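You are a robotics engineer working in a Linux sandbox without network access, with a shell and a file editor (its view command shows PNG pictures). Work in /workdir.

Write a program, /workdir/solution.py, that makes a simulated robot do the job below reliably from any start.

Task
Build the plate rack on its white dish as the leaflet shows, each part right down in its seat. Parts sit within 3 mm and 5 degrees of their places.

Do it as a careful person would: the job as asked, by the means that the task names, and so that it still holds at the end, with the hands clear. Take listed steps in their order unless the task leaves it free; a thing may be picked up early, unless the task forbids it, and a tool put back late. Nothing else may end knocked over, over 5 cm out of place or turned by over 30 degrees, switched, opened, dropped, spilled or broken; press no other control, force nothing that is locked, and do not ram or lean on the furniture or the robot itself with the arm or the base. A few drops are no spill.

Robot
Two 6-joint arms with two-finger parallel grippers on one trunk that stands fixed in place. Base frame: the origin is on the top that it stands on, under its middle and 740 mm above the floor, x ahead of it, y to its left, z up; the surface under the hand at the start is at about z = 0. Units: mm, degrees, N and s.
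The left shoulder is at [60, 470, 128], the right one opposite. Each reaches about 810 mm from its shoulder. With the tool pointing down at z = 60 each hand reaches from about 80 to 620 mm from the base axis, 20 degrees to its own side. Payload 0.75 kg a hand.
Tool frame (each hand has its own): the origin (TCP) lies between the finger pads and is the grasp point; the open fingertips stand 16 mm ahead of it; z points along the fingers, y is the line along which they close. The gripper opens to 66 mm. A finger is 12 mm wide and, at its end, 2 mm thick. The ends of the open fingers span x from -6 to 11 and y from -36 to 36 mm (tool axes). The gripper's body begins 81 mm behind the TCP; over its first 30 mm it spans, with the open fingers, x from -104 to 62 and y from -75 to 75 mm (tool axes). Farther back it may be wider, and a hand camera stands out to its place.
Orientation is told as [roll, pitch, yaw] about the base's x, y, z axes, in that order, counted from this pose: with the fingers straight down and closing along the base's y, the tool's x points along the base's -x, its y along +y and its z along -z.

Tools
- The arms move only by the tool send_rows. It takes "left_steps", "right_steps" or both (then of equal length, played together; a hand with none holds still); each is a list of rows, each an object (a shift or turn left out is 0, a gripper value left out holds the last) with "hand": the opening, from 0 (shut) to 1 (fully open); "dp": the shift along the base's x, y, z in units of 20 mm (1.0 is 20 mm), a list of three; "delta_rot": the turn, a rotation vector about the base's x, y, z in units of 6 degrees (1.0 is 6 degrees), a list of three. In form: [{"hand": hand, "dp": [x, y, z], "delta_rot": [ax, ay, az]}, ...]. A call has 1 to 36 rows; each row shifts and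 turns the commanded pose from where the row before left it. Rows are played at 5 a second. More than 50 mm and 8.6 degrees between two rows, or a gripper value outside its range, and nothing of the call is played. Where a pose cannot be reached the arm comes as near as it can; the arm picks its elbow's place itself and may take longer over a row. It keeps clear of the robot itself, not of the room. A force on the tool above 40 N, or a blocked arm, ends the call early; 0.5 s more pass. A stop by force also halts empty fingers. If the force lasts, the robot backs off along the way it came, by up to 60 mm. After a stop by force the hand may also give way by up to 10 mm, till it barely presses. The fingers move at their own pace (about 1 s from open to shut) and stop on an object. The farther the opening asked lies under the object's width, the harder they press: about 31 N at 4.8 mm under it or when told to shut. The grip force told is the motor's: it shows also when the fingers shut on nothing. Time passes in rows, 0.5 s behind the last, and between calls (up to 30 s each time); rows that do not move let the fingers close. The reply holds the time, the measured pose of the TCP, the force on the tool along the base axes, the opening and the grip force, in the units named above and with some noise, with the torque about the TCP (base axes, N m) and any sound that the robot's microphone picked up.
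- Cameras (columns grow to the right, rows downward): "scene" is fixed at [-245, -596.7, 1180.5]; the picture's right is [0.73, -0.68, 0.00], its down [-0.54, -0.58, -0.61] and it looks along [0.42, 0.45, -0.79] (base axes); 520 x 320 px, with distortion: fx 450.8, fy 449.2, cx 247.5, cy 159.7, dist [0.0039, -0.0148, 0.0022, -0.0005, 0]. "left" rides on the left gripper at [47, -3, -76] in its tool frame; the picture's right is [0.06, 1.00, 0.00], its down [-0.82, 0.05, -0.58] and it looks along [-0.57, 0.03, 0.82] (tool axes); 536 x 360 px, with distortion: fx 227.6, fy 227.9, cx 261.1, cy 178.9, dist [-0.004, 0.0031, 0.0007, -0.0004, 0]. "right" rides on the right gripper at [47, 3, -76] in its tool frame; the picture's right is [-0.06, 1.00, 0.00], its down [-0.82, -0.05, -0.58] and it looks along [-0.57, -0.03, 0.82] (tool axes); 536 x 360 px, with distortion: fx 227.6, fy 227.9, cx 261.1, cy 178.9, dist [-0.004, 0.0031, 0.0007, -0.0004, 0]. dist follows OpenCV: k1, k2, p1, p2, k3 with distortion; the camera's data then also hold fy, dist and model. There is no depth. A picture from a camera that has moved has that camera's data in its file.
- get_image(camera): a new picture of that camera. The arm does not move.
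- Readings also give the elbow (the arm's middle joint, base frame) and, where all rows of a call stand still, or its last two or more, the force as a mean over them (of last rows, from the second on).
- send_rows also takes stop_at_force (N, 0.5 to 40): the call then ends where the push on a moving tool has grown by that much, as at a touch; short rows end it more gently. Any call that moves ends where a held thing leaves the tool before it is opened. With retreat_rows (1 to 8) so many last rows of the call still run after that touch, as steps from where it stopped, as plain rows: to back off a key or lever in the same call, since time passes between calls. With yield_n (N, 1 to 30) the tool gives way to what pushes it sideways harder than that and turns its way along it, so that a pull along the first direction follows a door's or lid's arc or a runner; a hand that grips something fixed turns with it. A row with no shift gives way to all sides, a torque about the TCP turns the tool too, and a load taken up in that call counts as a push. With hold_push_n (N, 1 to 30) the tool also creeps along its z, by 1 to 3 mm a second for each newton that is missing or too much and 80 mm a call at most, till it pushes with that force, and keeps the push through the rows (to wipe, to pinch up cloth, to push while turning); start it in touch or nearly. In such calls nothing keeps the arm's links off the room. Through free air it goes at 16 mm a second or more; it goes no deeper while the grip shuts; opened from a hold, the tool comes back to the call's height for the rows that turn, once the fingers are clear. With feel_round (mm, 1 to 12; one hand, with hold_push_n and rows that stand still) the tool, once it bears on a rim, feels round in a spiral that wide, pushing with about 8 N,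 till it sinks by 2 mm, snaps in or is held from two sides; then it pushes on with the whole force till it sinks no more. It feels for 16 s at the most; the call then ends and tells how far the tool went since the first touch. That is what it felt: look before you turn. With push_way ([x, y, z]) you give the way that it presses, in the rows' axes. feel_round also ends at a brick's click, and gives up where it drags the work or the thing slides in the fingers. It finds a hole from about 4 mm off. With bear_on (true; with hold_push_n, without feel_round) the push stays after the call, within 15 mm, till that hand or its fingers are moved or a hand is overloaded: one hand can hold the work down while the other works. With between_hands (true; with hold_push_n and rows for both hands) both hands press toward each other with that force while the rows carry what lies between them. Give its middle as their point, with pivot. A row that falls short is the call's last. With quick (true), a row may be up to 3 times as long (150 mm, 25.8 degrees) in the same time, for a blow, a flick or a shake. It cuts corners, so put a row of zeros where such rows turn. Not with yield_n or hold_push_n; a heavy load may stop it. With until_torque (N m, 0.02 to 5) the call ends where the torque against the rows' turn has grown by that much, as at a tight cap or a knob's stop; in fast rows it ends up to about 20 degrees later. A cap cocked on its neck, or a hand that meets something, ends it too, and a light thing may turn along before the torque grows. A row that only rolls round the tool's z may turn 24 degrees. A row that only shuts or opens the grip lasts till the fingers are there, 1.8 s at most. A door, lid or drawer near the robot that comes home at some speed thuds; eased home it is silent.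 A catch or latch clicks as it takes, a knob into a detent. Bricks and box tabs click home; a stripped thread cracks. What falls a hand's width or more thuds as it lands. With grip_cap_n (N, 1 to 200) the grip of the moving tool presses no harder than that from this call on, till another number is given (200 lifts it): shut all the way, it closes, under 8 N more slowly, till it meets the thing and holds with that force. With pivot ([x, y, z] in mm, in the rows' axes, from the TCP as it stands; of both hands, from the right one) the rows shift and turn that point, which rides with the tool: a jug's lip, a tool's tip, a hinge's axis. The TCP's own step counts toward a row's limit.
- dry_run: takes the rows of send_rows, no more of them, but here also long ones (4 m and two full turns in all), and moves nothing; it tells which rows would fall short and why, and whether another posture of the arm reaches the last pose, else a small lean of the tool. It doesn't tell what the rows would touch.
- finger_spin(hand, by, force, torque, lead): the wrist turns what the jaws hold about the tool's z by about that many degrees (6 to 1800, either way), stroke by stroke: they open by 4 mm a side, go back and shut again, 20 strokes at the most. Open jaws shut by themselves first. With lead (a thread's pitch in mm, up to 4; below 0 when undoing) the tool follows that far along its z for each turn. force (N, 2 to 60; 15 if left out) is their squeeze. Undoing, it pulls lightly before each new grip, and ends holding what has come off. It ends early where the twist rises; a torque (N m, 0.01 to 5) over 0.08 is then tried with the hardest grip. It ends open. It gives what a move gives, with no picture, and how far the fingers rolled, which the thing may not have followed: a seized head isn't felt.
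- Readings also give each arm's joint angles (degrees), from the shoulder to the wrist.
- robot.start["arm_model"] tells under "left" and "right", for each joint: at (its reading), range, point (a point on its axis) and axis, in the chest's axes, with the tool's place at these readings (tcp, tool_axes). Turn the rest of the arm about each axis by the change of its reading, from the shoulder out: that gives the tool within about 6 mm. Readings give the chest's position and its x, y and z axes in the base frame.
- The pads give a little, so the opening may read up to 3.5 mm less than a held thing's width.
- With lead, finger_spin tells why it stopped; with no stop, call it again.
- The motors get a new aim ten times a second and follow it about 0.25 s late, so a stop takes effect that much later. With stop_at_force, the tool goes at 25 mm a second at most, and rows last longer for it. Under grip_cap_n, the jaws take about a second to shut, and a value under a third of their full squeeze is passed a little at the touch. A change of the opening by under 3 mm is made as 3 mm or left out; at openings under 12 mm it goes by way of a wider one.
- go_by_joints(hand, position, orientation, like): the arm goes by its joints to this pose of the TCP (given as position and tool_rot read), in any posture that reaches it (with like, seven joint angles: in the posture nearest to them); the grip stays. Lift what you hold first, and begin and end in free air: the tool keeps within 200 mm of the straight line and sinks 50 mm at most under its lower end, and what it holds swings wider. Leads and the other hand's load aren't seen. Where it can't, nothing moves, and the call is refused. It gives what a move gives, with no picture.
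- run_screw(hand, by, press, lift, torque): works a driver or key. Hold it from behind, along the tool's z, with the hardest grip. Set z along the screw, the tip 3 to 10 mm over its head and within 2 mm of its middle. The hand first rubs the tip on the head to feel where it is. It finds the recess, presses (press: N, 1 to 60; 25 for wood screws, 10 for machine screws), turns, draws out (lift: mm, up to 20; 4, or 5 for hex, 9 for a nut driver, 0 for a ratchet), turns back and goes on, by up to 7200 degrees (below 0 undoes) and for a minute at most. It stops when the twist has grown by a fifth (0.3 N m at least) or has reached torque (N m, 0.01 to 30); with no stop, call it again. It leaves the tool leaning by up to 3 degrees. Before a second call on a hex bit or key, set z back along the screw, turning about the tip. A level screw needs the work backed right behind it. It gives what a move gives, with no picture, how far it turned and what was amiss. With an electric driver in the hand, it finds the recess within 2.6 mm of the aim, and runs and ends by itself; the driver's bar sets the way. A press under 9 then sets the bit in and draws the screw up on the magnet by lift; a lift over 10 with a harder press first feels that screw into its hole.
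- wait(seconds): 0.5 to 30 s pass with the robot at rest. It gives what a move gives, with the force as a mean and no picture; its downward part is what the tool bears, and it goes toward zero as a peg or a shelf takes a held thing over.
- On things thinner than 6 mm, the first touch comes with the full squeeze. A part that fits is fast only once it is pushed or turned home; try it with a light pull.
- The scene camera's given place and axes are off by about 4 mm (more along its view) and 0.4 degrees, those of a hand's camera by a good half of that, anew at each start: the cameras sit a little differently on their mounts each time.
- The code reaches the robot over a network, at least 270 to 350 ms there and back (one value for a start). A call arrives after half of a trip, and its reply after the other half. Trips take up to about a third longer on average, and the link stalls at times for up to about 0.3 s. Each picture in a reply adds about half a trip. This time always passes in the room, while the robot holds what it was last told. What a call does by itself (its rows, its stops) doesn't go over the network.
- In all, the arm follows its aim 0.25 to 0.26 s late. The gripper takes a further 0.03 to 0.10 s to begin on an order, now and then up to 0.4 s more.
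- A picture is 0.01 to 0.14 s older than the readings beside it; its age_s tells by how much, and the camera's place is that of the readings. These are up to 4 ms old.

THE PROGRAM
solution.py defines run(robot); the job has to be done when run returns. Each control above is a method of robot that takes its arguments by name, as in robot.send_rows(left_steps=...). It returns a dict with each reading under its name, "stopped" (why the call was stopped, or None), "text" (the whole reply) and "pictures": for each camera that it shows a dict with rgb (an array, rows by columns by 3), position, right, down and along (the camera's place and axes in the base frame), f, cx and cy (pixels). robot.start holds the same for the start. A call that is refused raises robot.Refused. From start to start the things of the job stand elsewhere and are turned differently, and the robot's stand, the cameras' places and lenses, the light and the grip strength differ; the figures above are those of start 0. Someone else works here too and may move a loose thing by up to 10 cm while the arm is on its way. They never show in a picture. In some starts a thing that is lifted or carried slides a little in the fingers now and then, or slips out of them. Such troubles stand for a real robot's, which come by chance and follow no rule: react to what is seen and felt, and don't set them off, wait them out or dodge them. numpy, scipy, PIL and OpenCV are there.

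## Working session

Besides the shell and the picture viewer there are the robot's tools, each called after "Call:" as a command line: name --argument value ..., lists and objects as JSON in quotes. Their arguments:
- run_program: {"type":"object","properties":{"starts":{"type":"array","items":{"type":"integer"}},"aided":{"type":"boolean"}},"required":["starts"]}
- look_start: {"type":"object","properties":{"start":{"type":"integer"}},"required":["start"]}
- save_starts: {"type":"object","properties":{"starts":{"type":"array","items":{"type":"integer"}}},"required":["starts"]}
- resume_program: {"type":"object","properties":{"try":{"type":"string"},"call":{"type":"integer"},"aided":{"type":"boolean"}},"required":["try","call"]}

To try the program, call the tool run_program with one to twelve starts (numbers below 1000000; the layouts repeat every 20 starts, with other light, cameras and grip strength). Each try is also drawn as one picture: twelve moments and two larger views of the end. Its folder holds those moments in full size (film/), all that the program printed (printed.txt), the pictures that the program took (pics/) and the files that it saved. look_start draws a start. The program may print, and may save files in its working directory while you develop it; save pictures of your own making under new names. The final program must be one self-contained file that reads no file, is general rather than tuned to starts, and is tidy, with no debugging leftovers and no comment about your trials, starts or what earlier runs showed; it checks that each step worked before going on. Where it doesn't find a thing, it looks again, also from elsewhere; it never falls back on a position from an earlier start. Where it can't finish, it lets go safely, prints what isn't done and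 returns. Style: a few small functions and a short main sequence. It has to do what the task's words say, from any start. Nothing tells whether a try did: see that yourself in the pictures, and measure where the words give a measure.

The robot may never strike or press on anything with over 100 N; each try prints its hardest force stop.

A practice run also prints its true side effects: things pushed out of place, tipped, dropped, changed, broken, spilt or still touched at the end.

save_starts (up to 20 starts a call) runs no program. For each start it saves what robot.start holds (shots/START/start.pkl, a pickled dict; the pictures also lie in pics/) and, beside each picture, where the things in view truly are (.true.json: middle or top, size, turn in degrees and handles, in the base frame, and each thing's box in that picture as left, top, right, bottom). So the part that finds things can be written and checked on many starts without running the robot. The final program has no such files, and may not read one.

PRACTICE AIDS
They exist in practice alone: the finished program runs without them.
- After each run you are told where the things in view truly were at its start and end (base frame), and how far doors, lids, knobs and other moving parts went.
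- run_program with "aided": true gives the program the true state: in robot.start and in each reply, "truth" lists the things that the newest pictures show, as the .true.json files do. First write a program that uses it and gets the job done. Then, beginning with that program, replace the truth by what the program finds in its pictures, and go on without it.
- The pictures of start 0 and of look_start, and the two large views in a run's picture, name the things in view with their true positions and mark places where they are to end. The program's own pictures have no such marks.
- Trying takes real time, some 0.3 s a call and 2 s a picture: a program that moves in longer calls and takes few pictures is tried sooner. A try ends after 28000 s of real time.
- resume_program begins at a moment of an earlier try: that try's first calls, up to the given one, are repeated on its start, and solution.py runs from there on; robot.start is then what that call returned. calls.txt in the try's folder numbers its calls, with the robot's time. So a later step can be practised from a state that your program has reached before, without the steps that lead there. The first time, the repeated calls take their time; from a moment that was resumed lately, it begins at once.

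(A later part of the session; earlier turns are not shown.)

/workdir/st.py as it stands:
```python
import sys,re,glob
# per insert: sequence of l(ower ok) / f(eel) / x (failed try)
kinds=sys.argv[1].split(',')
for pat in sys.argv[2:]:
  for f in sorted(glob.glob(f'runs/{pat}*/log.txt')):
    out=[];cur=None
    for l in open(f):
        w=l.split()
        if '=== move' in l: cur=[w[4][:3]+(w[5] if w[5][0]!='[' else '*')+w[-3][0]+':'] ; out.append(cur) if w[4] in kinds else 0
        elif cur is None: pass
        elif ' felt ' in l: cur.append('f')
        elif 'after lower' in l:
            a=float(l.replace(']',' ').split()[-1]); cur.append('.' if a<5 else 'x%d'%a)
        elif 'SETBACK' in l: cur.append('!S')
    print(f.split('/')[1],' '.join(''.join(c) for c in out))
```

Call:
run_program --starts '[74,60,70,67,73,72,79,62,56,57,46,49]' --aided true

```text
start 74: the program ran to its end; ended at 523 s after 204 calls; force stops 0; side effects: none; picture: runs/023_start74/film.png
truly, at the start (base frame, mm): cross bar middle [437.0, 312.0, 36.0], turned -90.0 degrees; cross bar middle [545.0, 378.0, 9.0], turned -87.0 degrees; long rail middle [446.0, -1.0, 34.0], turned -90.0 degrees; long rail middle [492.0, -1.0, 34.0], turned -90.0 degrees; plate hoop middle [291.0, 404.0, 69.0], turned -90.0 degrees; plate hoop middle [291.0, 368.0, 69.0], turned -90.0 degrees; plate hoop middle [291.0, 332.0, 69.0], turned -90.0 degrees; plate hoop middle [291.0, 296.0, 69.0], turned -90.0 degrees; plate hoop middle [291.0, 260.0, 69.0], turned -90.0 degrees; plate hoop middle [291.0, 224.0, 69.0], turned -90.0 degrees; glass peg middle [451.0, -239.0, 75.0], turned -90.0 degrees; glass peg middle [451.0, -287.0, 75.0], turned -90.0 degrees; glass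 peg middle [451.0, -335.0, 75.0], turned -90.0 degrees; glass peg middle [451.0, -383.0, 75.0], turned -90.0 degrees; cutlery cup middle [201.0, -333.0, 59.0], turned -54.0 degrees; cup divider middle [299.0, -366.0, 66.0], turned -90.0 degrees
truly, at the end (base frame, mm): cross bar middle [305.0, -62.0, 42.0], turned 0.0 degrees; cross bar middle [545.0, 378.0, 9.0], turned -87.0 degrees; long rail middle [446.0, -1.0, 34.0], turned -90.0 degrees; long rail middle [492.0, -1.0, 34.0], turned -90.0 degrees; plate hoop middle [291.0, 404.0, 69.0], turned -90.0 degrees; plate hoop middle [291.0, 368.0, 69.0], turned -90.0 degrees; plate hoop middle [291.0, 332.0, 69.0], turned -90.0 degrees; plate hoop middle [291.0, 296.0, 69.0], turned -90.0 degrees; plate hoop middle [291.0, 260.0, 69.0], turned -90.0 degrees; plate hoop middle [291.0, 224.0, 69.0], turned -90.0 degrees; glass peg middle [451.0, -287.0, 75.0], turned -90.0 degrees; glass peg middle [226.0, -62.0, 97.0], turned 0.0 degrees; glass peg middle [385.0, -62.0, 97.0], turned -45.0 degrees; cutlery cup middle [306.0, -133.0, 65.0], turned -90.0 degrees; cup divider middle [306.0, -133.0, 76.0], turned -90.0 degrees; coupling nut middle [251.0, -694.0, 31.0], turned -90.0 degrees
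Setback: no arm can bring a bar to its seat.
Setback: no arm can bring a bar to its seat.
Setback: no arm can bring a bar to its seat.
Setback: no arm can bring a bar to its seat.
Setback: no arm can bring a bar to its seat.
Setback: no arm can bring a bar to its seat.
Setback: no arm can bring a bar to its seat.
Setback: no arm can bring a bar to its seat.
Setback: no arm can bring a bar to its seat.
Setback: no arm can bring a bar to its seat.
IMPASSE 59 a bar could not be set
staged drop divider 155
Setback: the held thing left the tool.
Not in its seat: bar, rail, rail, hoop, hoop, hoop, hoop, hoop, hoop, peg, peg.
calls 204 clock 522.5 cpu 822

start 60: the program ran to its end; ended at 1836 s after 769 calls; force stops 0; side effects: none; picture: runs/023_start60/film.png
truly, at the start (base frame, mm): cross bar middle [380.0, 432.0, 36.0], turned 88.0 degrees; cross bar middle [478.0, 361.0, 36.0], turned -106.0 degrees; long rail middle [446.0, -1.0, 34.0], turned -90.0 degrees; long rail middle [492.0, -1.0, 34.0], turned -90.0 degrees; plate hoop middle [291.0, 404.0, 69.0], turned -90.0 degrees; plate hoop middle [291.0, 368.0, 69.0], turned -90.0 degrees; plate hoop middle [291.0, 332.0, 69.0], turned -90.0 degrees; plate hoop middle [291.0, 296.0, 69.0], turned -90.0 degrees; plate hoop middle [291.0, 260.0, 69.0], turned -90.0 degrees; plate hoop middle [291.0, 224.0, 69.0], turned -90.0 degrees; glass peg middle [451.0, -239.0, 75.0], turned -90.0 degrees; glass peg middle [451.0, -287.0, 75.0], turned -90.0 degrees; glass peg middle [451.0, -335.0, 75.0], turned -90.0 degrees; glass peg middle [451.0, -383.0, 75.0], turned -90.0 degrees; cutlery cup middle [200.0, -340.0, 59.0], turned 40.0 degrees; cup divider middle [299.0, -366.0, 66.0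], turned -90.0 degrees
truly, at the end (base frame, mm): cross bar middle [306.0, 140.0, 42.0], turned 0.0 degrees; cross bar middle [305.0, -60.0, 42.0], turned 180.0 degrees; long rail middle [260.0, 39.0, 56.0], turned -90.0 degrees; long rail middle [350.0, 40.0, 56.0], turned -90.0 degrees; plate hoop middle [306.0, 115.0, 103.0], turned 90.0 degrees; plate hoop middle [305.0, 85.0, 103.0], turned -90.0 degrees; plate hoop middle [305.0, -5.0, 103.0], turned -90.0 degrees; plate hoop middle [305.0, -35.0, 103.0], turned -90.0 degrees; plate hoop middle [305.0, 54.0, 103.0], turned -90.0 degrees; plate hoop middle [329.0, 174.0, 49.0], turned -85.0 degrees; glass peg middle [385.0, -61.0, 97.0], turned -39.0 degrees; glass peg middle [226.0, 140.0, 97.0], turned -90.0 degrees; glass peg middle [225.0, -61.0, 97.0], turned 145.0 degrees; glass peg middle [386.0, 140.0, 97.0], turned -45.0 degrees; cutlery cup middle [305.0, -133.0, 65.0], turned -90.0 degrees; cup divider middle [305.0, -134.0, 76.0], turned -90.0 degrees
staged drop hoop 268
Setback: the held thing left the tool.
staged drop peg 493
Setback: the held thing left the tool.
Setback: the fingers shut to 0.0 mm on the peg.
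staged drop cup 661
Setback: the held thing left the tool.
staged drop divider 714
Setback: the held thing left the tool.
Setback: the hoop is not seen in its seat.
Not in its seat: hoop.
calls 769 clock 1835.5 cpu 309

start 70: the program ran to its end; ended at 1528 s after 660 calls; force stops 0; side effects: none; picture: runs/023_start70/film.png
truly, at the start (base frame, mm): cross bar middle [392.0, 359.0, 36.0], turned 86.0 degrees; cross bar middle [518.0, 335.0, 34.0], turned -53.0 degrees; long rail middle [446.0, -1.0, 34.0], turned -90.0 degrees; long rail middle [492.0, -1.0, 34.0], turned -90.0 degrees; plate hoop middle [291.0, 404.0, 69.0], turned -90.0 degrees; plate hoop middle [291.0, 368.0, 69.0], turned -90.0 degrees; plate hoop middle [291.0, 332.0, 69.0], turned -90.0 degrees; plate hoop middle [291.0, 296.0, 69.0], turned -90.0 degrees; plate hoop middle [291.0, 260.0, 69.0], turned -90.0 degrees; plate hoop middle [291.0, 224.0, 69.0], turned -90.0 degrees; glass peg middle [451.0, -239.0, 75.0], turned -90.0 degrees; glass peg middle [451.0, -287.0, 75.0], turned -90.0 degrees; glass peg middle [451.0, -335.0, 75.0], turned -90.0 degrees; glass peg middle [451.0, -383.0, 75.0], turned -90.0 degrees; cutlery cup middle [196.0, -255.0, 59.0], turned -121.0 degrees; cup divider middle [299.0, -366.0, 66.0], turned -90.0 degrees
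truly, at the end (base frame, mm): cross bar middle [307.0, 141.0, 42.0], turned 180.0 degrees; cross bar middle [307.0, -59.0, 42.0], turned 0.0 degrees; long rail middle [262.0, 41.0, 56.0], turned -90.0 degrees; long rail middle [352.0, 41.0, 56.0], turned -90.0 degrees; plate hoop middle [307.0, 116.0, 103.0], turned 90.0 degrees; plate hoop middle [307.0, 26.0, 103.0], turned -90.0 degrees; plate hoop middle [306.0, -34.0, 103.0], turned -90.0 degrees; plate hoop middle [308.0, -4.0, 103.0], turned -90.0 degrees; plate hoop middle [307.0, 56.0, 103.0], turned -90.0 degrees; plate hoop middle [307.0, 86.0, 103.0], turned -89.0 degrees; glass peg middle [227.0, -60.0, 97.0], turned -90.0 degrees; glass peg middle [387.0, -60.0, 97.0], turned -79.0 degrees; glass peg middle [228.0, 141.0, 97.0], turned -44.0 degrees; glass peg middle [387.0, 141.0, 97.0], turned -46.0 degrees; cutlery cup middle [307.0, -132.0, 65.0], turned 90.0 degrees; cup divider middle [307.0, -132.0, 76.0], turned -90.0 degrees
staged drop peg 535
Setback: the held thing left the tool.
The rack is built.
calls 660 clock 1528.0 cpu 233

start 67: the program ran to its end; ended at 1614 s after 694 calls; force stops 0; side effects: none; picture: runs/023_start67/film.png
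truly, at the start (base frame, mm): cross bar middle [421.0, 314.0, 36.0], turned -90.0 degrees; cross bar middle [457.0, 246.0, 36.0], turned 90.0 degrees; long rail middle [446.0, -1.0, 34.0], turned -90.0 degrees; long rail middle [492.0, -1.0, 34.0], turned -90.0 degrees; plate hoop middle [291.0, 404.0, 69.0], turned -90.0 degrees; plate hoop middle [291.0, 368.0, 69.0], turned -90.0 degrees; plate hoop middle [291.0, 332.0, 69.0], turned -90.0 degrees; plate hoop middle [291.0, 296.0, 69.0], turned -90.0 degrees; plate hoop middle [291.0, 260.0, 69.0], turned -90.0 degrees; plate hoop middle [291.0, 224.0, 69.0], turned -90.0 degrees; glass peg middle [451.0, -239.0, 75.0], turned -90.0 degrees; glass peg middle [451.0, -287.0, 75.0], turned -90.0 degrees; glass peg middle [451.0, -335.0, 75.0], turned -90.0 degrees; glass peg middle [451.0, -383.0, 75.0], turned -90.0 degrees; cutlery cup middle [372.0, -320.0, 59.0], turned 3.0 degrees; cup divider middle [299.0, -366.0, 66.0], turned -90.0 degrees
truly, at the end (base frame, mm): cross bar middle [308.0, 143.0, 42.0], turned -1.0 degrees; cross bar middle [307.0, -57.0, 42.0], turned 179.0 degrees; long rail middle [262.0, 43.0, 56.0], turned -90.0 degrees; long rail middle [352.0, 43.0, 56.0], turned -90.0 degrees; plate hoop middle [308.0, 118.0, 103.0], turned 90.0 degrees; plate hoop middle [307.0, -2.0, 103.0], turned -90.0 degrees; plate hoop middle [307.0, -32.0, 103.0], turned -91.0 degrees; plate hoop middle [307.0, 28.0, 103.0], turned -90.0 degrees; plate hoop middle [307.0, 58.0, 103.0], turned -90.0 degrees; plate hoop middle [308.0, 88.0, 103.0], turned -90.0 degrees; glass peg middle [227.0, -56.0, 97.0], turned -90.0 degrees; glass peg middle [387.0, -57.0, 97.0], turned -45.0 degrees; glass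 peg middle [228.0, 144.0, 97.0], turned -93.0 degrees; glass peg middle [389.0, 142.0, 97.0], turned -44.0 degrees; cutlery cup middle [307.0, -128.0, 65.0], turned -90.0 degrees; cup divider middle [373.0, -315.0, 18.0], turned -90.0 degrees
Setback: the hoop is 2.1 mm and 2.1 degrees off its seat.
staged drop hoop 210
Setback: the held thing left the tool.
staged drop peg 493
Setback: the held thing left the tool.
staged drop cup 610
Setback: the held thing left the tool.
staged drop divider 663
Setback: the held thing left the tool.
Setback: no arm can bring a divider to its seat.
Setback: no arm can bring a divider to its seat.
Setback: no arm can bring a divider to its seat.
Setback: no arm can bring a divider to its seat.
Setback: no arm can bring a divider to its seat.
Setback: no arm can bring a divider to its seat.
Setback: no arm can bring a divider to its seat.
Setback: no arm can bring a divider to its seat.
Setback: no arm can bring a divider to its seat.
IMPASSE 686 a divider could not be set
Not in its seat: divider.
calls 694 clock 1614.0 cpu 271

start 73: the program ran to its end; ended at 1584 s after 680 calls; force stops 0; side effects: none; picture: runs/023_start73/film.png
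truly, at the start (base frame, mm): cross bar middle [390.0, 307.0, 36.0], turned -76.0 degrees; cross bar middle [500.0, 262.0, 36.0], turned -88.0 degrees; long rail middle [446.0, -1.0, 34.0], turned -90.0 degrees; long rail middle [492.0, -1.0, 34.0], turned -90.0 degrees; plate hoop middle [291.0, 404.0, 69.0], turned -90.0 degrees; plate hoop middle [291.0, 368.0, 69.0], turned -90.0 degrees; plate hoop middle [291.0, 332.0, 69.0], turned -90.0 degrees; plate hoop middle [291.0, 296.0, 69.0], turned -90.0 degrees; plate hoop middle [291.0, 260.0, 69.0], turned -90.0 degrees; plate hoop middle [291.0, 224.0, 69.0], turned -90.0 degrees; glass peg middle [451.0, -239.0, 75.0], turned -90.0 degrees; glass peg middle [451.0, -287.0, 75.0], turned -90.0 degrees; glass peg middle [451.0, -335.0, 75.0], turned -90.0 degrees; glass peg middle [451.0, -383.0, 75.0], turned -90.0 degrees; cutlery cup middle [230.0, -279.0, 59.0], turned -9.0 degrees; cup divider middle [299.0, -366.0, 66.0], turned -90.0 degrees
truly, at the end (base frame, mm): cross bar middle [305.0, 140.0, 42.0], turned -180.0 degrees; cross bar middle [305.0, -60.0, 42.0], turned 0.0 degrees; long rail middle [260.0, 40.0, 56.0], turned -90.0 degrees; long rail middle [350.0, 40.0, 56.0], turned -90.0 degrees; plate hoop middle [305.0, 115.0, 103.0], turned 90.0 degrees; plate hoop middle [305.0, -5.0, 103.0], turned -90.0 degrees; plate hoop middle [305.0, -35.0, 103.0], turned -90.0 degrees; plate hoop middle [305.0, 25.0, 103.0], turned -90.0 degrees; plate hoop middle [306.0, 55.0, 103.0], turned -90.0 degrees; plate hoop middle [305.0, 85.0, 103.0], turned -90.0 degrees; glass peg middle [225.0, -61.0, 97.0], turned -45.0 degrees; glass peg middle [385.0, -60.0, 97.0], turned -90.0 degrees; glass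 peg middle [226.0, 139.0, 97.0], turned -67.0 degrees; glass peg middle [385.0, 140.0, 97.0], turned -43.0 degrees; cutlery cup middle [305.0, -133.0, 65.0], turned -90.0 degrees; cup divider middle [305.0, -134.0, 76.0], turned -90.0 degrees
staged drop hoop 320
Setback: the held thing left the tool.
staged drop peg 481
Setback: the held thing left the tool.
staged drop cup 584
Setback: the held thing left the tool.
staged drop divider 625
Setback: the held thing left the tool.
The rack is built.
calls 680 clock 1583.8 cpu 253

start 72: the program ran to its end; ended at 1730 s after 738 calls; force stops 0; side effects: none; picture: runs/023_start72/film.png
truly, at the start (base frame, mm): cross bar middle [421.0, 314.0, 36.0], turned -90.0 degrees; cross bar middle [503.0, 382.0, 36.0], turned -115.0 degrees; long rail middle [446.0, -1.0, 34.0], turned -90.0 degrees; long rail middle [493.0, -105.0, 34.0], turned 93.0 degrees; plate hoop middle [291.0, 404.0, 69.0], turned -90.0 degrees; plate hoop middle [291.0, 368.0, 69.0], turned -90.0 degrees; plate hoop middle [291.0, 332.0, 69.0], turned -90.0 degrees; plate hoop middle [291.0, 296.0, 69.0], turned -90.0 degrees; plate hoop middle [291.0, 260.0, 69.0], turned -90.0 degrees; plate hoop middle [291.0, 224.0, 69.0], turned -90.0 degrees; glass peg middle [451.0, -239.0, 75.0], turned -90.0 degrees; glass peg middle [451.0, -287.0, 75.0], turned -90.0 degrees; glass peg middle [451.0, -335.0, 75.0], turned -90.0 degrees; glass peg middle [451.0, -383.0, 75.0], turned -90.0 degrees; cutlery cup middle [197.0, -287.0, 59.0], turned 92.0 degrees; cup divider middle [299.0, -366.0, 66.0], turned -90.0 degrees
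truly, at the end (base frame, mm): cross bar middle [306.0, 141.0, 42.0], turned 0.0 degrees; cross bar middle [306.0, -59.0, 42.0], turned -180.0 degrees; long rail middle [351.0, 42.0, 56.0], turned -90.0 degrees; long rail middle [261.0, 41.0, 56.0], turned 90.0 degrees; plate hoop middle [256.0, 467.0, 12.0], turned 121.0 degrees; plate hoop middle [306.0, 56.0, 103.0], turned -89.0 degrees; plate hoop middle [306.0, -34.0, 103.0], turned -89.0 degrees; plate hoop middle [306.0, -3.0, 103.0], turned -89.0 degrees; plate hoop middle [305.0, 27.0, 103.0], turned -90.0 degrees; plate hoop middle [306.0, 87.0, 103.0], turned -89.0 degrees; glass peg middle [386.0, -59.0, 97.0], turned -90.0 degrees; glass peg middle [227.0, -59.0, 97.0], turned -33.0 degrees; glass peg middle [226.0, 141.0, 97.0], turned -1.0 degrees; glass peg middle [386.0, 141.0, 97.0], turned 1.0 degrees; cutlery cup middle [306.0, -132.0, 65.0], turned 90.0 degrees; cup divider middle [306.0, -133.0, 76.0], turned -90.0 degrees
staged drop hoop 391
Setback: the held thing left the tool.
Setback: no arm can bring a hoop to its seat.
Setback: no arm can bring a hoop to its seat.
Setback: no arm can bring a hoop to its seat.
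Setback: no arm can bring a hoop to its seat.
Setback: no arm can bring a hoop to its seat.
Setback: no arm can bring a hoop to its seat.
Setback: no arm can bring a hoop to its seat.
Setback: no arm can bring a hoop to its seat.
Setback: no arm can bring a hoop to its seat.
IMPASSE 433 a hoop could not be set
staged drop peg 570
Setback: the held thing left the tool.
staged drop divider 683
Setback: the held thing left the tool.
Not in its seat: hoop.
calls 738 clock 1729.7 cpu 311

start 79: the program ran to its end; ended at 1651 s after 730 calls; force stops 0; side effects: none; picture: runs/023_start79/film.png
truly, at the start (base frame, mm): cross bar middle [421.0, 314.0, 36.0], turned -90.0 degrees; cross bar middle [476.0, 314.0, 36.0], turned -90.0 degrees; long rail middle [453.0, 65.0, 34.0], turned 88.0 degrees; long rail middle [492.0, -1.0, 34.0], turned -90.0 degrees; plate hoop middle [291.0, 404.0, 69.0], turned -90.0 degrees; plate hoop middle [291.0, 368.0, 69.0], turned -90.0 degrees; plate hoop middle [291.0, 332.0, 69.0], turned -90.0 degrees; plate hoop middle [291.0, 296.0, 69.0], turned -90.0 degrees; plate hoop middle [291.0, 260.0, 69.0], turned -90.0 degrees; plate hoop middle [291.0, 224.0, 69.0], turned -90.0 degrees; glass peg middle [451.0, -239.0, 75.0], turned -90.0 degrees; glass peg middle [451.0, -287.0, 75.0], turned -90.0 degrees; glass peg middle [451.0, -335.0, 75.0], turned -90.0 degrees; glass peg middle [451.0, -383.0, 75.0], turned -90.0 degrees; cutlery cup middle [211.0, -349.0, 59.0], turned -96.0 degrees; cup divider middle [299.0, -366.0, 66.0], turned -90.0 degrees
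truly, at the end (base frame, mm): cross bar middle [306.0, 142.0, 42.0], turned 0.0 degrees; cross bar middle [305.0, -58.0, 42.0], turned 0.0 degrees; long rail middle [260.0, 41.0, 56.0], turned 90.0 degrees; long rail middle [350.0, 42.0, 56.0], turned -90.0 degrees; plate hoop middle [306.0, 117.0, 103.0], turned 91.0 degrees; plate hoop middle [305.0, 27.0, 103.0], turned -89.0 degrees; plate hoop middle [305.0, -33.0, 103.0], turned -90.0 degrees; plate hoop middle [305.0, -3.0, 103.0], turned -90.0 degrees; plate hoop middle [305.0, 57.0, 103.0], turned -90.0 degrees; plate hoop middle [306.0, 87.0, 103.0], turned -90.0 degrees; glass peg middle [226.0, 142.0, 97.0], turned -5.0 degrees; glass peg middle [385.0, -58.0, 97.0], turned -89.0 degrees; glass peg middle [416.0, -277.0, 42.0], turned -95.0 degrees; glass peg middle [386.0, 142.0, 97.0], turned -1.0 degrees; cutlery cup middle [306.0, -131.0, 65.0], turned -90.0 degrees; cup divider middle [306.0, -132.0, 76.0], turned -90.0 degrees
staged drop peg 469
Setback: the held thing left the tool.
Setback: the peg is not seen where it should be.
Setback: the peg is not seen where it should be.
Setback: no arm can bring a peg to its seat.
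Setback: no arm can bring a peg to its seat.
Setback: no arm can bring a peg to its seat.
Setback: no arm can bring a peg to its seat.
Setback: no arm can bring a peg to its seat.
Setback: no arm can bring a peg to its seat.
Setback: no arm can bring a peg to its seat.
Setback: no arm can bring a peg to its seat.
Setback: no arm can bring a peg to its seat.
IMPASSE 635 a peg could not be set
staged drop divider 676
Setback: the held thing left the tool.
Not in its seat: peg.
calls 730 clock 1650.8 cpu 357

start 62: the program ran to its end; ended at 2649 s after 961 calls; force stops 0; side effects: none; picture: runs/023_start62/film.png
truly, at the start (base frame, mm): cross bar middle [421.0, 314.0, 36.0], turned -90.0 degrees; cross bar middle [476.0, 314.0, 36.0], turned -90.0 degrees; long rail middle [446.0, -1.0, 34.0], turned -90.0 degrees; long rail middle [492.0, -1.0, 34.0], turned -90.0 degrees; plate hoop middle [291.0, 404.0, 69.0], turned -90.0 degrees; plate hoop middle [291.0, 368.0, 69.0], turned -90.0 degrees; plate hoop middle [291.0, 332.0, 69.0], turned -90.0 degrees; plate hoop middle [291.0, 296.0, 69.0], turned -90.0 degrees; plate hoop middle [291.0, 260.0, 69.0], turned -90.0 degrees; plate hoop middle [291.0, 224.0, 69.0], turned -90.0 degrees; glass peg middle [451.0, -239.0, 75.0], turned -90.0 degrees; glass peg middle [451.0, -287.0, 75.0], turned -90.0 degrees; glass peg middle [451.0, -335.0, 75.0], turned -90.0 degrees; glass peg middle [451.0, -383.0, 75.0], turned -90.0 degrees; cutlery cup middle [357.0, -390.0, 59.0], turned -2.0 degrees; cup divider middle [299.0, -366.0, 66.0], turned -90.0 degrees
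truly, at the end (base frame, mm): cross bar middle [306.0, 140.0, 42.0], turned 0.0 degrees; cross bar middle [306.0, -60.0, 42.0], turned 0.0 degrees; long rail middle [260.0, 40.0, 56.0], turned -90.0 degrees; long rail middle [350.0, 40.0, 56.0], turned -90.0 degrees; plate hoop middle [305.0, 115.0, 103.0], turned 90.0 degrees; plate hoop middle [307.0, -23.0, 116.0], turned -93.0 degrees; plate hoop middle [305.0, -38.0, 103.0], turned -90.0 degrees; plate hoop middle [305.0, 25.0, 103.0], turned -90.0 degrees; plate hoop middle [305.0, 55.0, 103.0], turned -90.0 degrees; plate hoop middle [305.0, 85.0, 103.0], turned -90.0 degrees; glass peg middle [386.0, -60.0, 97.0], turned -116.0 degrees; glass peg middle [455.0, -340.0, 53.0], turned -177.0 degrees; glass peg middle [226.0, 140.0, 97.0], turned -1.0 degrees; glass peg middle [386.0, 140.0, 97.0], turned -2.0 degrees; cutlery cup middle [306.0, -132.0, 65.0], turned -90.0 degrees; cup divider middle [306.0, -133.0, 76.0], turned -90.0 degrees
staged drop hoop 226
Setback: the held thing left the tool.
Setback: the hoop is not seen where it should be.
IMPASSE 348 the hoop is not found
staged drop peg 645
Setback: the held thing left the tool.
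Setback: the fingers shut to 0.0 mm on the peg.
Setback: the peg is not seen where it should be.
Setback: the peg is not seen where it should be.
Setback: the peg is not seen where it should be.
Setback: the peg is not seen where it should be.
Setback: the peg is not seen where it should be.
Setback: no arm can bring a peg to its seat.
Setback: no arm can bring a peg to its seat.
Setback: no arm can bring a peg to its seat.
Setback: no arm can bring a peg to its seat.
IMPASSE 892 a peg could not be set
Setback: the hoop is 2.7 mm and 3.5 degrees off its seat.
Not in its seat: hoop, hoop, peg.
calls 961 clock 2649.3 cpu 559

start 56: the program ran to its end; ended at 3619 s after 1196 calls; force stops 0; side effects: none; picture: runs/023_start56/film.png
truly, at the start (base frame, mm): cross bar middle [426.0, 292.0, 36.0], turned 101.0 degrees; cross bar middle [476.0, 314.0, 36.0], turned -90.0 degrees; long rail middle [446.0, -1.0, 34.0], turned -90.0 degrees; long rail middle [492.0, -1.0, 34.0], turned -90.0 degrees; plate hoop middle [291.0, 404.0, 69.0], turned -90.0 degrees; plate hoop middle [291.0, 368.0, 69.0], turned -90.0 degrees; plate hoop middle [291.0, 332.0, 69.0], turned -90.0 degrees; plate hoop middle [291.0, 296.0, 69.0], turned -90.0 degrees; plate hoop middle [291.0, 260.0, 69.0], turned -90.0 degrees; plate hoop middle [291.0, 224.0, 69.0], turned -90.0 degrees; glass peg middle [451.0, -239.0, 75.0], turned -90.0 degrees; glass peg middle [451.0, -287.0, 75.0], turned -90.0 degrees; glass peg middle [451.0, -335.0, 75.0], turned -90.0 degrees; glass peg middle [451.0, -383.0, 75.0], turned -90.0 degrees; cutlery cup middle [203.0, -292.0, 59.0], turned 154.0 degrees; cup divider middle [299.0, -366.0, 66.0], turned -90.0 degrees
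truly, at the end (base frame, mm): cross bar middle [305.0, 140.0, 42.0], turned 180.0 degrees; cross bar middle [306.0, -60.0, 42.0], turned 0.0 degrees; long rail middle [260.0, 40.0, 56.0], turned -90.0 degrees; long rail middle [350.0, 40.0, 56.0], turned -90.0 degrees; plate hoop middle [305.0, 115.0, 103.0], turned 90.0 degrees; plate hoop middle [305.0, 54.0, 103.0], turned -90.0 degrees; plate hoop middle [306.0, -38.0, 103.0], turned -90.0 degrees; plate hoop middle [363.0, 24.0, 73.0], turned -180.0 degrees; plate hoop middle [326.0, 14.0, 59.0], turned -2.0 degrees; plate hoop middle [305.0, 85.0, 103.0], turned -90.0 degrees; glass peg middle [385.0, -60.0, 97.0], turned -90.0 degrees; glass peg middle [450.0, -339.0, 53.0], turned 179.0 degrees; glass peg middle [225.0, 140.0, 97.0], turned -76.0 degrees; glass peg middle [385.0, 140.0, 97.0], turned -45.0 degrees; cutlery cup middle [306.0, -132.0, 65.0], turned 90.0 degrees; cup divider middle [306.0, -132.0, 76.0], turned -90.0 degrees
Setback: the bar has slipped in the fingers.
staged drop hoop 233
Setback: the held thing left the tool.
IMPASSE 340 the hoop is not found
Setback: the left arm was stopped: stopped in row 18 (left hand): the held thing left the tool; the commanded pose is now the measured one.
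IMPASSE 451 the hoop is not found
Setback: the hoop is not seen where it should be.
staged drop peg 750
Setback: the held thing left the tool.
Setback: the peg is not seen where it should be.
Setback: the peg is not seen where it should be.
Setback: the peg is not seen where it should be.
Setback: the peg is not seen where it should be.
Setback: the peg is not seen where it should be.
Setback: the peg is not seen where it should be.
Setback: the peg is not seen where it should be.
Setback: the peg is not seen where it should be.
Setback: the peg is not seen where it should be.
Setback: the peg is not seen where it should be.
IMPASSE 1102 a peg could not be set
staged drop divider 1140
Setback: the held thing left the tool.
Setback: the hoop is 3.2 mm and 3.4 degrees off its seat.
Not in its seat: hoop, hoop, hoop, peg.
calls 1196 clock 3619.2 cpu 715

start 57: the program ran to its end; ended at 1459 s after 659 calls; force stops 0; side effects: none; picture: runs/023_start57/film.png
truly, at the start (base frame, mm): cross bar middle [394.0, 362.0, 36.0], turned -90.0 degrees; cross bar middle [500.0, 340.0, 36.0], turned -99.0 degrees; long rail middle [446.0, -1.0, 34.0], turned -90.0 degrees; long rail middle [492.0, -1.0, 34.0], turned -90.0 degrees; plate hoop middle [291.0, 404.0, 69.0], turned -90.0 degrees; plate hoop middle [291.0, 368.0, 69.0], turned -90.0 degrees; plate hoop middle [291.0, 332.0, 69.0], turned -90.0 degrees; plate hoop middle [291.0, 296.0, 69.0], turned -90.0 degrees; plate hoop middle [291.0, 260.0, 69.0], turned -90.0 degrees; plate hoop middle [291.0, 224.0, 69.0], turned -90.0 degrees; glass peg middle [451.0, -239.0, 75.0], turned -90.0 degrees; glass peg middle [451.0, -287.0, 75.0], turned -90.0 degrees; glass peg middle [451.0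, -335.0, 75.0], turned -90.0 degrees; glass peg middle [451.0, -383.0, 75.0], turned -90.0 degrees; cutlery cup middle [249.0, -267.0, 59.0], turned -124.0 degrees; cup divider middle [299.0, -366.0, 66.0], turned -90.0 degrees
truly, at the end (base frame, mm): cross bar middle [306.0, 139.0, 42.0], turned 0.0 degrees; cross bar middle [307.0, -61.0, 42.0], turned -180.0 degrees; long rail middle [261.0, 39.0, 56.0], turned -90.0 degrees; long rail middle [351.0, 39.0, 56.0], turned -90.0 degrees; plate hoop middle [306.0, 115.0, 103.0], turned 90.0 degrees; plate hoop middle [306.0, 55.0, 103.0], turned -89.0 degrees; plate hoop middle [306.0, -35.0, 103.0], turned -90.0 degrees; plate hoop middle [306.0, -5.0, 103.0], turned -90.0 degrees; plate hoop middle [307.0, 24.0, 103.0], turned -90.0 degrees; plate hoop middle [306.0, 85.0, 103.0], turned -90.0 degrees; glass peg middle [227.0, -61.0, 97.0], turned -45.0 degrees; glass peg middle [387.0, -61.0, 97.0], turned -90.0 degrees; glass peg middle [226.0, 139.0, 97.0], turned -54.0 degrees; glass peg middle [386.0, 140.0, 97.0], turned 0.0 degrees; cutlery cup middle [307.0, -132.0, 65.0], turned -90.0 degrees; cup divider middle [336.0, -337.0, 40.0], turned 7.0 degrees
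Setback: the hoop is 2.3 mm and 2.5 degrees off its seat.
staged drop peg 450
Setback: the held thing left the tool.
staged drop divider 632
Setback: the held thing left the tool.
Setback: no arm can bring a divider to its seat.
Setback: no arm can bring a divider to its seat.
Setback: no arm can bring a divider to its seat.
Setback: no arm can bring a divider to its seat.
Setback: no arm can bring a divider to its seat.
Setback: no arm can bring a divider to its seat.
Setback: no arm can bring a divider to its seat.
Setback: no arm can bring a divider to its seat.
Setback: no arm can bring a divider to its seat.
IMPASSE 648 a divider could not be set
Not in its seat: divider.
calls 659 clock 1459.3 cpu 247

start 46: the program ran to its end; ended at 1535 s after 672 calls; force stops 0; side effects: none; picture: runs/023_start46/film.png
truly, at the start (base frame, mm): cross bar middle [397.0, 334.0, 36.0], turned 112.0 degrees; cross bar middle [476.0, 314.0, 36.0], turned -90.0 degrees; long rail middle [446.0, -1.0, 34.0], turned -90.0 degrees; long rail middle [492.0, -1.0, 34.0], turned -90.0 degrees; plate hoop middle [291.0, 404.0, 69.0], turned -90.0 degrees; plate hoop middle [291.0, 368.0, 69.0], turned -90.0 degrees; plate hoop middle [291.0, 332.0, 69.0], turned -90.0 degrees; plate hoop middle [291.0, 296.0, 69.0], turned -90.0 degrees; plate hoop middle [291.0, 260.0, 69.0], turned -90.0 degrees; plate hoop middle [291.0, 224.0, 69.0], turned -90.0 degrees; glass peg middle [451.0, -239.0, 75.0], turned -90.0 degrees; glass peg middle [451.0, -287.0, 75.0], turned -90.0 degrees; glass peg middle [451.0, -335.0, 75.0], turned -90.0 degrees; glass peg middle [451.0, -383.0, 75.0], turned -90.0 degrees; cutlery cup middle [205.0, -267.0, 59.0],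 turned -114.0 degrees; cup divider middle [299.0, -366.0, 66.0], turned -90.0 degrees
truly, at the end (base frame, mm): cross bar middle [307.0, 140.0, 42.0], turned 0.0 degrees; cross bar middle [306.0, -60.0, 42.0], turned 0.0 degrees; long rail middle [261.0, 40.0, 56.0], turned -90.0 degrees; long rail middle [351.0, 40.0, 56.0], turned -90.0 degrees; plate hoop middle [306.0, 115.0, 103.0], turned 90.0 degrees; plate hoop middle [305.0, -5.0, 103.0], turned -90.0 degrees; plate hoop middle [305.0, -35.0, 103.0], turned -90.0 degrees; plate hoop middle [305.0, 25.0, 103.0], turned -90.0 degrees; plate hoop middle [305.0, 55.0, 103.0], turned -90.0 degrees; plate hoop middle [306.0, 85.0, 103.0], turned -90.0 degrees; glass peg middle [386.0, -60.0, 97.0], turned -90.0 degrees; glass peg middle [227.0, 140.0, 97.0], turned -47.0 degrees; glass peg middle [387.0, 139.0, 97.0], turned -1.0 degrees; glass peg middle [225.0, -60.0, 97.0], turned -56.0 degrees; cutlery cup middle [306.0, -132.0, 65.0], turned -90.0 degrees; cup divider middle [366.0, -353.0, 18.0], turned -90.0 degrees
staged drop peg 362
Setback: the held thing left the tool.
Setback: the peg is not seen where it should be.
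staged drop divider 641
Setback: the held thing left the tool.
Setback: no arm can bring a divider to its seat.
Setback: no arm can bring a divider to its seat.
Setback: no arm can bring a divider to its seat.
Setback: no arm can bring a divider to its seat.
Setback: no arm can bring a divider to its seat.
Setback: no arm can bring a divider to its seat.
Setback: no arm can bring a divider to its seat.
Setback: no arm can bring a divider to its seat.
Setback: no arm can bring a divider to its seat.
IMPASSE 664 a divider could not be set
Not in its seat: divider.
calls 672 clock 1535.1 cpu 267

start 49: the program ran to its end; ended at 2005 s after 786 calls; force stops 0; side effects: none; picture: runs/023_start49/film.png
truly, at the start (base frame, mm): cross bar middle [416.0, 292.0, 36.0], turned -107.0 degrees; cross bar middle [476.0, 314.0, 36.0], turned -90.0 degrees; long rail middle [446.0, -1.0, 34.0], turned -90.0 degrees; long rail middle [492.0, -1.0, 34.0], turned -90.0 degrees; plate hoop middle [291.0, 404.0, 69.0], turned -90.0 degrees; plate hoop middle [291.0, 368.0, 69.0], turned -90.0 degrees; plate hoop middle [291.0, 332.0, 69.0], turned -90.0 degrees; plate hoop middle [291.0, 296.0, 69.0], turned -90.0 degrees; plate hoop middle [291.0, 260.0, 69.0], turned -90.0 degrees; plate hoop middle [291.0, 224.0, 69.0], turned -90.0 degrees; glass peg middle [451.0, -239.0, 75.0], turned -90.0 degrees; glass peg middle [451.0, -287.0, 75.0], turned -90.0 degrees; glass peg middle [451.0, -335.0, 75.0], turned -90.0 degrees; glass peg middle [451.0, -383.0, 75.0], turned -90.0 degrees; cutlery cup middle [211.0, -290.0, 59.0], turned 102.0 degrees; cup divider middle [299.0, -366.0, 66.0], turned -90.0 degrees
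truly, at the end (base frame, mm): cross bar middle [304.0, -61.0, 42.0], turned 0.0 degrees; cross bar middle [303.0, 140.0, 42.0], turned 0.0 degrees; long rail middle [258.0, 39.0, 56.0], turned -90.0 degrees; long rail middle [349.0, 40.0, 56.0], turned -90.0 degrees; plate hoop middle [303.0, 115.0, 103.0], turned -89.0 degrees; plate hoop middle [303.0, 24.0, 103.0], turned -89.0 degrees; plate hoop middle [330.0, -29.0, 52.0], turned -91.0 degrees; plate hoop middle [303.0, -5.0, 103.0], turned -89.0 degrees; plate hoop middle [303.0, 55.0, 103.0], turned -89.0 degrees; plate hoop middle [303.0, 85.0, 103.0], turned -90.0 degrees; glass peg middle [224.0, -61.0, 97.0], turned -89.0 degrees; glass peg middle [397.0, -137.0, 33.0], turned -148.0 degrees; glass peg middle [224.0, 139.0, 97.0], turned 2.0 degrees; glass peg middle [384.0, 140.0, 97.0], turned 1.0 degrees; cutlery cup middle [303.0, -134.0, 65.0], turned 90.0 degrees; cup divider middle [303.0, -134.0, 76.0], turned -90.0 degrees
staged drop hoop 228
Setback: the held thing left the tool.
IMPASSE 332 the hoop is not found
staged drop peg 641
Setback: the held thing left the tool.
Setback: no arm can bring a peg to its seat.
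Setback: no arm can bring a peg to its seat.
Setback: no arm can bring a peg to its seat.
Setback: no arm can bring a peg to its seat.
Setback: no arm can bring a peg to its seat.
Setback: no arm can bring a peg to its seat.
Setback: no arm can bring a peg to its seat.
Setback: no arm can bring a peg to its seat.
Setback: no arm can bring a peg to its seat.
IMPASSE 659 a peg could not be set
staged drop divider 732
Setback: the held thing left the tool.
Not in its seat: hoop, peg.
calls 786 clock 2004.7 cpu 411
```

```bash
cd /workdir; python st.py bar,rail,cup 023; python - <<'E'
import cv2,numpy as np,glob
ims=[]
for s in (60,72,62,56,49,79,57,46):
    m=cv2.imread(f'runs/023_start{s}/film.png')[600:1000,:640]
    f=sorted(glob.glob(f'runs/023_start{s}/film/*'))[-1];m=cv2.imread(f);m=cv2.resize(m,(520,320))
    cv2.putText(m,str(s),(5,310),0,.8,(0,255,255),2);ims.append(m)
print(cv2.imread(f).shape)
E
grep -h 'STAGED' runs/023_*/log.txt | wc -l; for s in 60 72 62 56 49 79 57 46 67; do grep -H -e STAGED -e 'left the tool;' runs/023_start$s/log.txt | grep '!!' | sed 's/  */ /g' | cut -c6-140; done
```

```text
023_start46 bar0l:. bar1l:. rai2r:. rai3r:. cup14r:.
023_start49 bar0l:. bar1l:. rai2r:ff. rai3r:fx15ffx25ffx11fx24ffx11f. cup14r:.
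023_start56 bar0l:!S. bar0l:. bar1l:. rai2r:f. rai3r:ff. cup14r:.
023_start57 bar0l:. bar1l:f. rai2r:. rai3r:ffx10f. cup14r:f.
023_start60 bar0l:. bar1l:x5. rai2r:ff. rai3r:f. cup14r:!S cup14r:.
023_start62 bar0l:fx8. bar1l:. rai2r:ff. rai3r:fx8fx5 cup14r:.
023_start67 bar0l:. bar1l:. rai2l:fff. rai3l:f. cup14r:!S cup14r:.
023_start70 bar0l:. bar1l:f. rai2r:f. rai3r:fx7fx10fx10. cup14r:f.
023_start72 bar0l:. bar1l:. rai2r:fx8fx6fx10. rai3r:fx8. cup14r:.
023_start73 bar0l:. bar1l:. rai2r:. rai3r:f. cup14r:!S cup14r:
023_start74 bar0l:. cup14r:.
023_start79 bar0l:fx6. bar1l:. rai2l:. rai3l:. cup14r:f.
(400, 640, 3)
31
023_start60/log.txt: 268 610 !! STAGED DROP hoop [300.9 213.1 93.5 -0.3 -0.5 -0.1]
023_start60/log.txt: 493 1185 !! STAGED DROP peg [ 442.3 -284.6 149.2 0. 0.3 5.7]
023_start60/log.txt: 661 1576 !! STAGED DROP cup [ 210.8 -314.6 69.7 -1.9 -0. 119.2]
023_start60/log.txt: 714 1702 !! STAGED DROP divider [ 298.8 -362.5 63.8 5.7 0.1 89.7]
023_start72/log.txt: 391 856 !! STAGED DROP hoop [ 293.6 410.1 63.6 -0.2 -0.2 -179.8]
023_start72/log.txt: 570 1336 !! STAGED DROP peg [397.3 -67.6 148.9 0. 0.1 45.5]
023_start72/log.txt: 683 1598 !! STAGED DROP divider [ 296.8 -360.5 61.4 5.8 0.3 89.9]
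023_start62/log.txt: 226 553 !! STAGED DROP hoop [307. -5. 100.9 0.6 -0.1 -0.8]
023_start62/log.txt: 645 1623 !! STAGED DROP peg [ 451.6 -285.7 128. -0.1 -0.3 44.2]
023_start56/log.txt: 233 583 !! STAGED DROP hoop [309.2 7. 132.9 0.4 -0.1 -0.4]
023_start56/log.txt: 352 1022 !! stopped in row 18 (left hand): the held thing left the tool; the commanded pose is now the measured on
023_start56/log.txt: 750 2069 !! STAGED DROP peg [ 452.2 -285. 146.3 -0.2 -0.1 -0.2]
023_start56/log.txt:1140 3480 !! STAGED DROP divider [ 292.7 -363.5 64. 6. 0.5 89.3]
023_start49/log.txt: 228 627 !! STAGED DROP hoop [332.8 9. 136.8 1.2 -0.2 -0.9]
023_start49/log.txt: 641 1653 !! STAGED DROP peg [396.3 -88.7 147.4 -0.2 0.2 43.9]
023_start49/log.txt: 732 1874 !! STAGED DROP divider [ 293.5 -380. 62.1 6.3 0.6 88.5]
023_start79/log.txt: 469 1036 !! STAGED DROP peg [ 415.7 -227.4 148.4 -0.1 2.2 29.2]
023_start79/log.txt: 676 1518 !! STAGED DROP divider [ 300.2 -368. 98.3 6.4 0.1 90.5]
023_start57/log.txt: 450 992 !! STAGED DROP peg [ 462. -329.1 67.9 0.2 -0. 45.2]
023_start57/log.txt: 632 1375 !! STAGED DROP divider [ 330.6 -254. 124.8 2.8 0.8 90.2]
023_start46/log.txt: 362 801 !! STAGED DROP peg [ 454.2 -378.9 163. -0.1 0.6 -0.1]
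023_start46/log.txt: 641 1432 !! STAGED DROP divider [ 303.6 -346.6 109.8 5.2 0.4 89.9]
023_start67/log.txt: 210 515 !! STAGED DROP hoop [280.1 369.9 58.5 0.2 0.4 -0.2]
023_start67/log.txt: 493 1124 !! STAGED DROP peg [222. -52.8 88.2 0.4 0.1 -45.4]
023_start67/log.txt: 610 1394 !! STAGED DROP cup [ 322. -144. 98.4 -0.2 0. 18.2]
023_start67/log.txt: 663 1509 !! STAGED DROP divider [ 313.3 -307.8 115.3 4.1 0.7 90.5]
```

```bash
cd /workdir; cat > st2.py <<'E'
import sys,re,glob
for pat in sys.argv[2:]:
  for f in sorted(glob.glob(f'runs/{pat}*/log.txt')):
    on=False;last=''
    for l in open(f):
        l=re.sub(r' +',' ',l).replace('[ ','[').replace(' ]',']');w=l.split()
        if '=== move' in l: on=w[4]==sys.argv[1]; n=0; on and print('\n'+f.split('/')[1][9:],w[0],w[5],w[-3][0],end=':')
        if not on: continue
        if ' held ' in l and 'err' in l: last=l[l.index('dish:')+6:].split(']')[0].split(),l[l.index('err')+4:].strip()
        if ' sink ' in l: pre=last; fresh=True
        if w[2:3]==['entered']:
            if fresh: print('\n  err',pre[1],end=' '); fresh=False
            print(l[l.index('['):].strip().replace('] ',' ').replace(' ','/')[1:],end=' ')
        if w[2:3]==['lower']: print('L',l[l.index('['):].strip(),end=' ')
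        if 'feel_round' in l: print('F',re.findall(r'touch: (\[.*?\])|: (\[.*?\])\'',l)[:1] and ''.join(re.findall(r'touch: (\[.*?\])|: (\[.*?\])\'',l)[0]).replace(',',''),end=' ')
        if 'after lower' in l: print('=>',*last[0][:2],last[0][4],l[l.index('['):].strip(),end='')
E
python st2.py rail 023_start49 023_start57 023_start62 023_start70 023_start72 023_start60
```

```text
49 84 2 r:
  err [-1.7 -0.5 2.8] 1.4/20.9/-0.8 1.1/18.5/0.5 0.5/15.8/-0.1 0.6/12.3/1.4 1.3/12.2/10.3 F [0 0 -1] 'feel_round': 2.5} ['the right tool went since the first touch: [0.0 -0.9 -9.4] F [0 0 -1] 'feel_round': 2.5} ['the right tool went since the first touch: [-5.4 -1.4 -0.9] => [-50.9 38.7 -0.1 [5.2 1.6]
49 121 3 r:
  err [1.2 -1.2 1.9] 0.6/24.1/2.3 1.3/21.4/5.2 F [0 0 -1] 'feel_round': 2.5} ['the right tool went since the first touch: [0.7 -0.7 -5.5] => [47.9 39.8 -0.3 [2.7 15.8]
  err [0.3 -1.9 1.] 1./25.9/5.6 F [0 0 -1] 'feel_round': 2.5} ['the right tool went since the first touch: [-2.0 1.4 -8.0] F [0 0 -1] 'feel_round': 2.5} ['the right tool went since the first touch: [0.0 -1.7 -0.5] => [45.2 43.2 -4. [4.8 25.3]
  err [0.2 -2.2 1.1] 1.9/26.1/7.7 F [0 0 -1] 'feel_round': 2.5} ['the right tool went since the first touch: [-4.1 3.0 -14.6] F [0 0 -1] 'feel_round': 2.5} ['the right tool went since the first touch: [0.1 -2.7 -0.4] => [43.2 42.7 -0.2 [5.2 11.6]
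  err [1.3 -2. 1.2] 0.4/25.6/3.9 1.2/22.4/1.8 1.1/18.3/5.3 F [0 0 -1] 'feel_round': 2.5} ['the right tool went since the first touch: [-0.2 -3.6 -0.7] => [45.7 37. -4. [3.1 24.5]
  err [0.5 -2.5 2.3] 3.2/26.3/6.9 F [0 0 -1] 'feel_round': 2.5} ['the right tool went since the first touch: [-4.3 1.5 -14.7] F [0 0 -1] 'feel_round': 2.5} ['the right tool went since the first touch: [-0.5 -3.0 -0.8] => [43.3 41.6 -0.3 [4. 11.7]
  err [0.4 -2. 1.7] 2.7/21.5/1.1 2.6/19./1.6 2.7/16.5/-0.5 2.5/11.2/2.0 2.3/10.7/6.5 F [0 0 -1] 'feel_round': 2.5} ['the right tool went since the first touch: [-0.1 -1.0 -9.6] L [-1.2 -1.2 5.4] -2.1 => [44.9 38.3 -0.3 [1.2 4.8]
57 85 2 r:
  err [-1.7 -2.2 0.7] 0.8/23./0.9 1.1/19.6/-0.4 1.3/15.2/2.2 0.8/13./1.6 1.6/5.7/0.6 L [-0.7 0.3 1.6] 2.9 L [-0.6 0.1 1.1] 2.6 L [-0.3 0.3 2.6] 8.3 => [-45.5 37.9 -0. [1. 0.8]
57 118 3 r:
  err [0.3 -1.7 0.8] 1.3/23.4/4.5 F [0 0 -1] 'feel_round': 2.5} ['the right tool went since the first touch: [-0.1 1.5 -12.1] F [0 0 -1] 'feel_round': 2.5} ['the right tool went since the first touch: [0.1 -3.4 -0.6] => [47.5 39.4 -0. [1.9 10.6]
  err [-1. -0.7 0.8] 0.6/23.9/-0.2 0.7/19.4/0.1 0.5/15.1/1.0 0.9/14.8/9.6 F [0 0 -1] 'feel_round': 2.5} ['the right tool went since the first touch: [-1.5 -0.5 -13.2] L [-0.4 1. 4.4] -3.4 => [46. 39.2 -0.1 [0.8 2.6]
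62 99 2 r:
  err [-0.9 -1.1 1.7] 0.9/22.5/-0.1 0.2/19.7/1.0 0.3/15.4/0.1 0.3/11.1/1.9 0.9/11.3/8.1 F [0 0 -1] 'feel_round': 2.5} ['the right tool went since the first touch: [-0.7 -3.5 -10.5] F [0 0 -1] 'feel_round': 2.5} ['the right tool went since the first touch: [-2.6 0.0 -0.9] => [-47.2 38.6 -0.1 [1.3 0.9]
62 132 3 r:
  err [1.5 -1.2 1.5] 1.3/22.2/0.5 0.6/19.1/1.0 0.9/15.3/0.3 1.5/12.2/-0.1 1.5/10.9/4.5 F [0 0 -1] 'feel_round': 2.5} ['the right tool went since the first touch: [-0.5 -3.3 -10.5] L [0.6 0.3 9.1] -0.4 => [46.7 39.8 0.3 [1.5 8.4]
  err [0.5 -0.5 1.1] 0.9/23.2/0.8 2.2/16.7/-0.7 0.8/13.5/0.5 0.8/12.1/0.8 1./10.4/2.5 L [-0.2 1. 8.7] 11.3 F [0 0 -1] 'feel_round': 2.5} ['the right tool went since the first touch: [-0.3 -1.5 -9.3] L [-0.2 1.2 6.8] -2.7 => [46.5 40.4 0.1 [2. 5.5]
70 85 2 r:
  err [-0.7 -0.1 1.6] 0.9/23./0.3 0.7/19.4/0.4 0.6/16./0.9 0.7/12.7/1.3 0.9/7.4/1.2 L [0.4 1.4 4.4] 10.4 F [0 0 -1] 'feel_round': 2.5} ['the right tool went since the first touch: [0.1 -0.3 -5.1] L [1. 1.9 4.3] -0.1 => [-45.2 39.1 0.1 [1.2 3.1]
70 117 3 r:
  err [-0.3 -1.1 0.8] 1.3/21.8/-0.1 1.7/17.2/-0.2 0.4/14./0.3 2.2/14.7/-1.2 1.9/11./6.8 F [0 0 -1] 'feel_round': 2.5} ['the right tool went since the first touch: [-0.2 -2.2 -11.0] L [-0.1 0.8 8.1] -2.1 => [46.1 39.4 0.4 [0.8 7.8]
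  err [-1.1 -1.1 0.8] 0.9/24.3/0.0 0.9/17.1/0.5 0.9/15.8/-0.4 1.6/12.5/1.1 1.8/10.8/9.4 F [0 0 -1] 'feel_round': 2.5} ['the right tool went since the first touch: [0.1 -2.4 -1.1] => [46.2 39.1 -0.1 [0.8 10.6]
  err [-1.4 -0.5 0.9] 2.9/24.5/0.9 2./18.3/-0.1 1.9/14.1/-0.2 2.3/11.8/1.3 2.3/10.9/2.3 L [-0.2 2.7 9.1] 12.0 F [0 0 -1] 'feel_round': 2.5} ['the right tool went since the first touch: [0.1 -3.3 -1.0] => [45.7 38.6 -0.1 [1. 10.5]
  err [-1.6 -1.5 0.8] 1.4/22.3/0.2 2.2/18.7/0.1 1.3/15.8/0.2 0.9/12.4/-0.1 1.4/8.7/0.5 L [-0.7 -0.4 0.9] 1.4 L [-0.5 -0.7 1.7] 5.0 L [-0.1 -0.5 1.7] 5.3 => [45.9 39.3 -0.3 [0.8 1.1]
72 91 2 r:
  err [-0.7 -1.8 1.2] 0.3/23.5/0.3 0.3/19./0.3 1./15.5/0.6 0.6/11.5/-0.1 0.7/8.8/3.4 L [0.4 0.8 5.1] 12.4 F [0 0 -1] 'feel_round': 2.5} ['the right tool went since the first touch: [-1.8 -1.6 -4.0] L [0.2 1.3 8.7] -1.7 => [-45.7 40. 0.2 [1.4 8.]
  err [0.1 -2.1 0.4] 0.5/22.2/1.5 0.4/17.8/-0.5 0.7/17.2/1.2 0.6/11.4/1.3 0.6/10.1/5.4 F [0 0 -1] 'feel_round': 2.5} ['the right tool went since the first touch: [-0.4 -0.7 -9.7] L [0.5 0.8 7.] -1.9 => [-45.6 40.6 -0.3 [2. 6.]
  err [-0.3 -2.9 0.] 1./21.8/-0.6 0.9/19.3/0.7 2./16.5/1.5 1.2/11.8/2.5 2.4/10.7/6.7 F [0 0 -1] 'feel_round': 2.5} ['the right tool went since the first touch: [0.1 -5.0 -1.0] => [-46.1 34.4 0.1 [4.4 10.8]
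  err [-0.4 -2.3 0.9] 1.5/20.4/-0.5 1.5/19.8/-0.1 1./16.7/0.3 1.1/13.3/0.2 1.2/10.3/2.4 L [-0. -1. 0.] 4.0 L [0.1 -0.7 2.1] 9.6 => [-46.1 38.1 -0.5 [0.9 1.4]
72 170 3 r:
  err [1.3 -2.5 1.1] 0.9/22.1/0.8 1.1/19.3/0.9 0.9/14.3/0.9 0.7/11.2/1.4 0.7/10.6/3.9 L [0.4 -0.4 9.2] 13.5 F [0 0 -1] 'feel_round': 2.5} ['the right tool went since the first touch: [-0.8 -1.2 -8.9] L [0.5 0.5 9.3] -1.9 => [47.1 40. 0.4 [1.9 8.1]
  err [1.2 -2.4 2.] 0.8/23.6/0.7 0.5/18./-0.3 0.3/14.5/0.7 0.6/11.3/-0.8 0.3/10.8/3.0 L [0. 0.1 2.6] 3.0 L [0.1 -0. 1.1] 2.8 L [0.2 -0. 3.2] 10.9 => [46.8 39.4 -0.3 [1.2 1.4]
60 95 2 r:
  err [-1.3 -1.1 2.2] 0.4/23.2/0.0 0.8/18.8/0.9 0.3/15.6/-0.1 0.6/12.1/1.8 0.9/11.5/9.0 F [0 0 -1] 'feel_round': 2.5} ['the right tool went since the first touch: [0.3 -1.8 -10.0] F [0 0 -1] 'feel_round': 2.5} ['the right tool went since the first touch: [0.3 -0.1 -0.8] => [-45.1 39.1 0.1 [1.7 1.8]
60 127 3 r:
  err [0.5 -0.6 1.5] 0.6/21.9/1.7 0.3/18.8/0.3 0.9/15.5/0.5 0.5/10.9/2.6 0.3/10.5/6.7 F [0 0 -1] 'feel_round': 2.5} ['the right tool went since the first touch: [-0.2 -1.1 -9.5] L [0.6 -0.4 5.2] -0.9 => [46.9 39.6 -0.2 [1.2 4.1]
```

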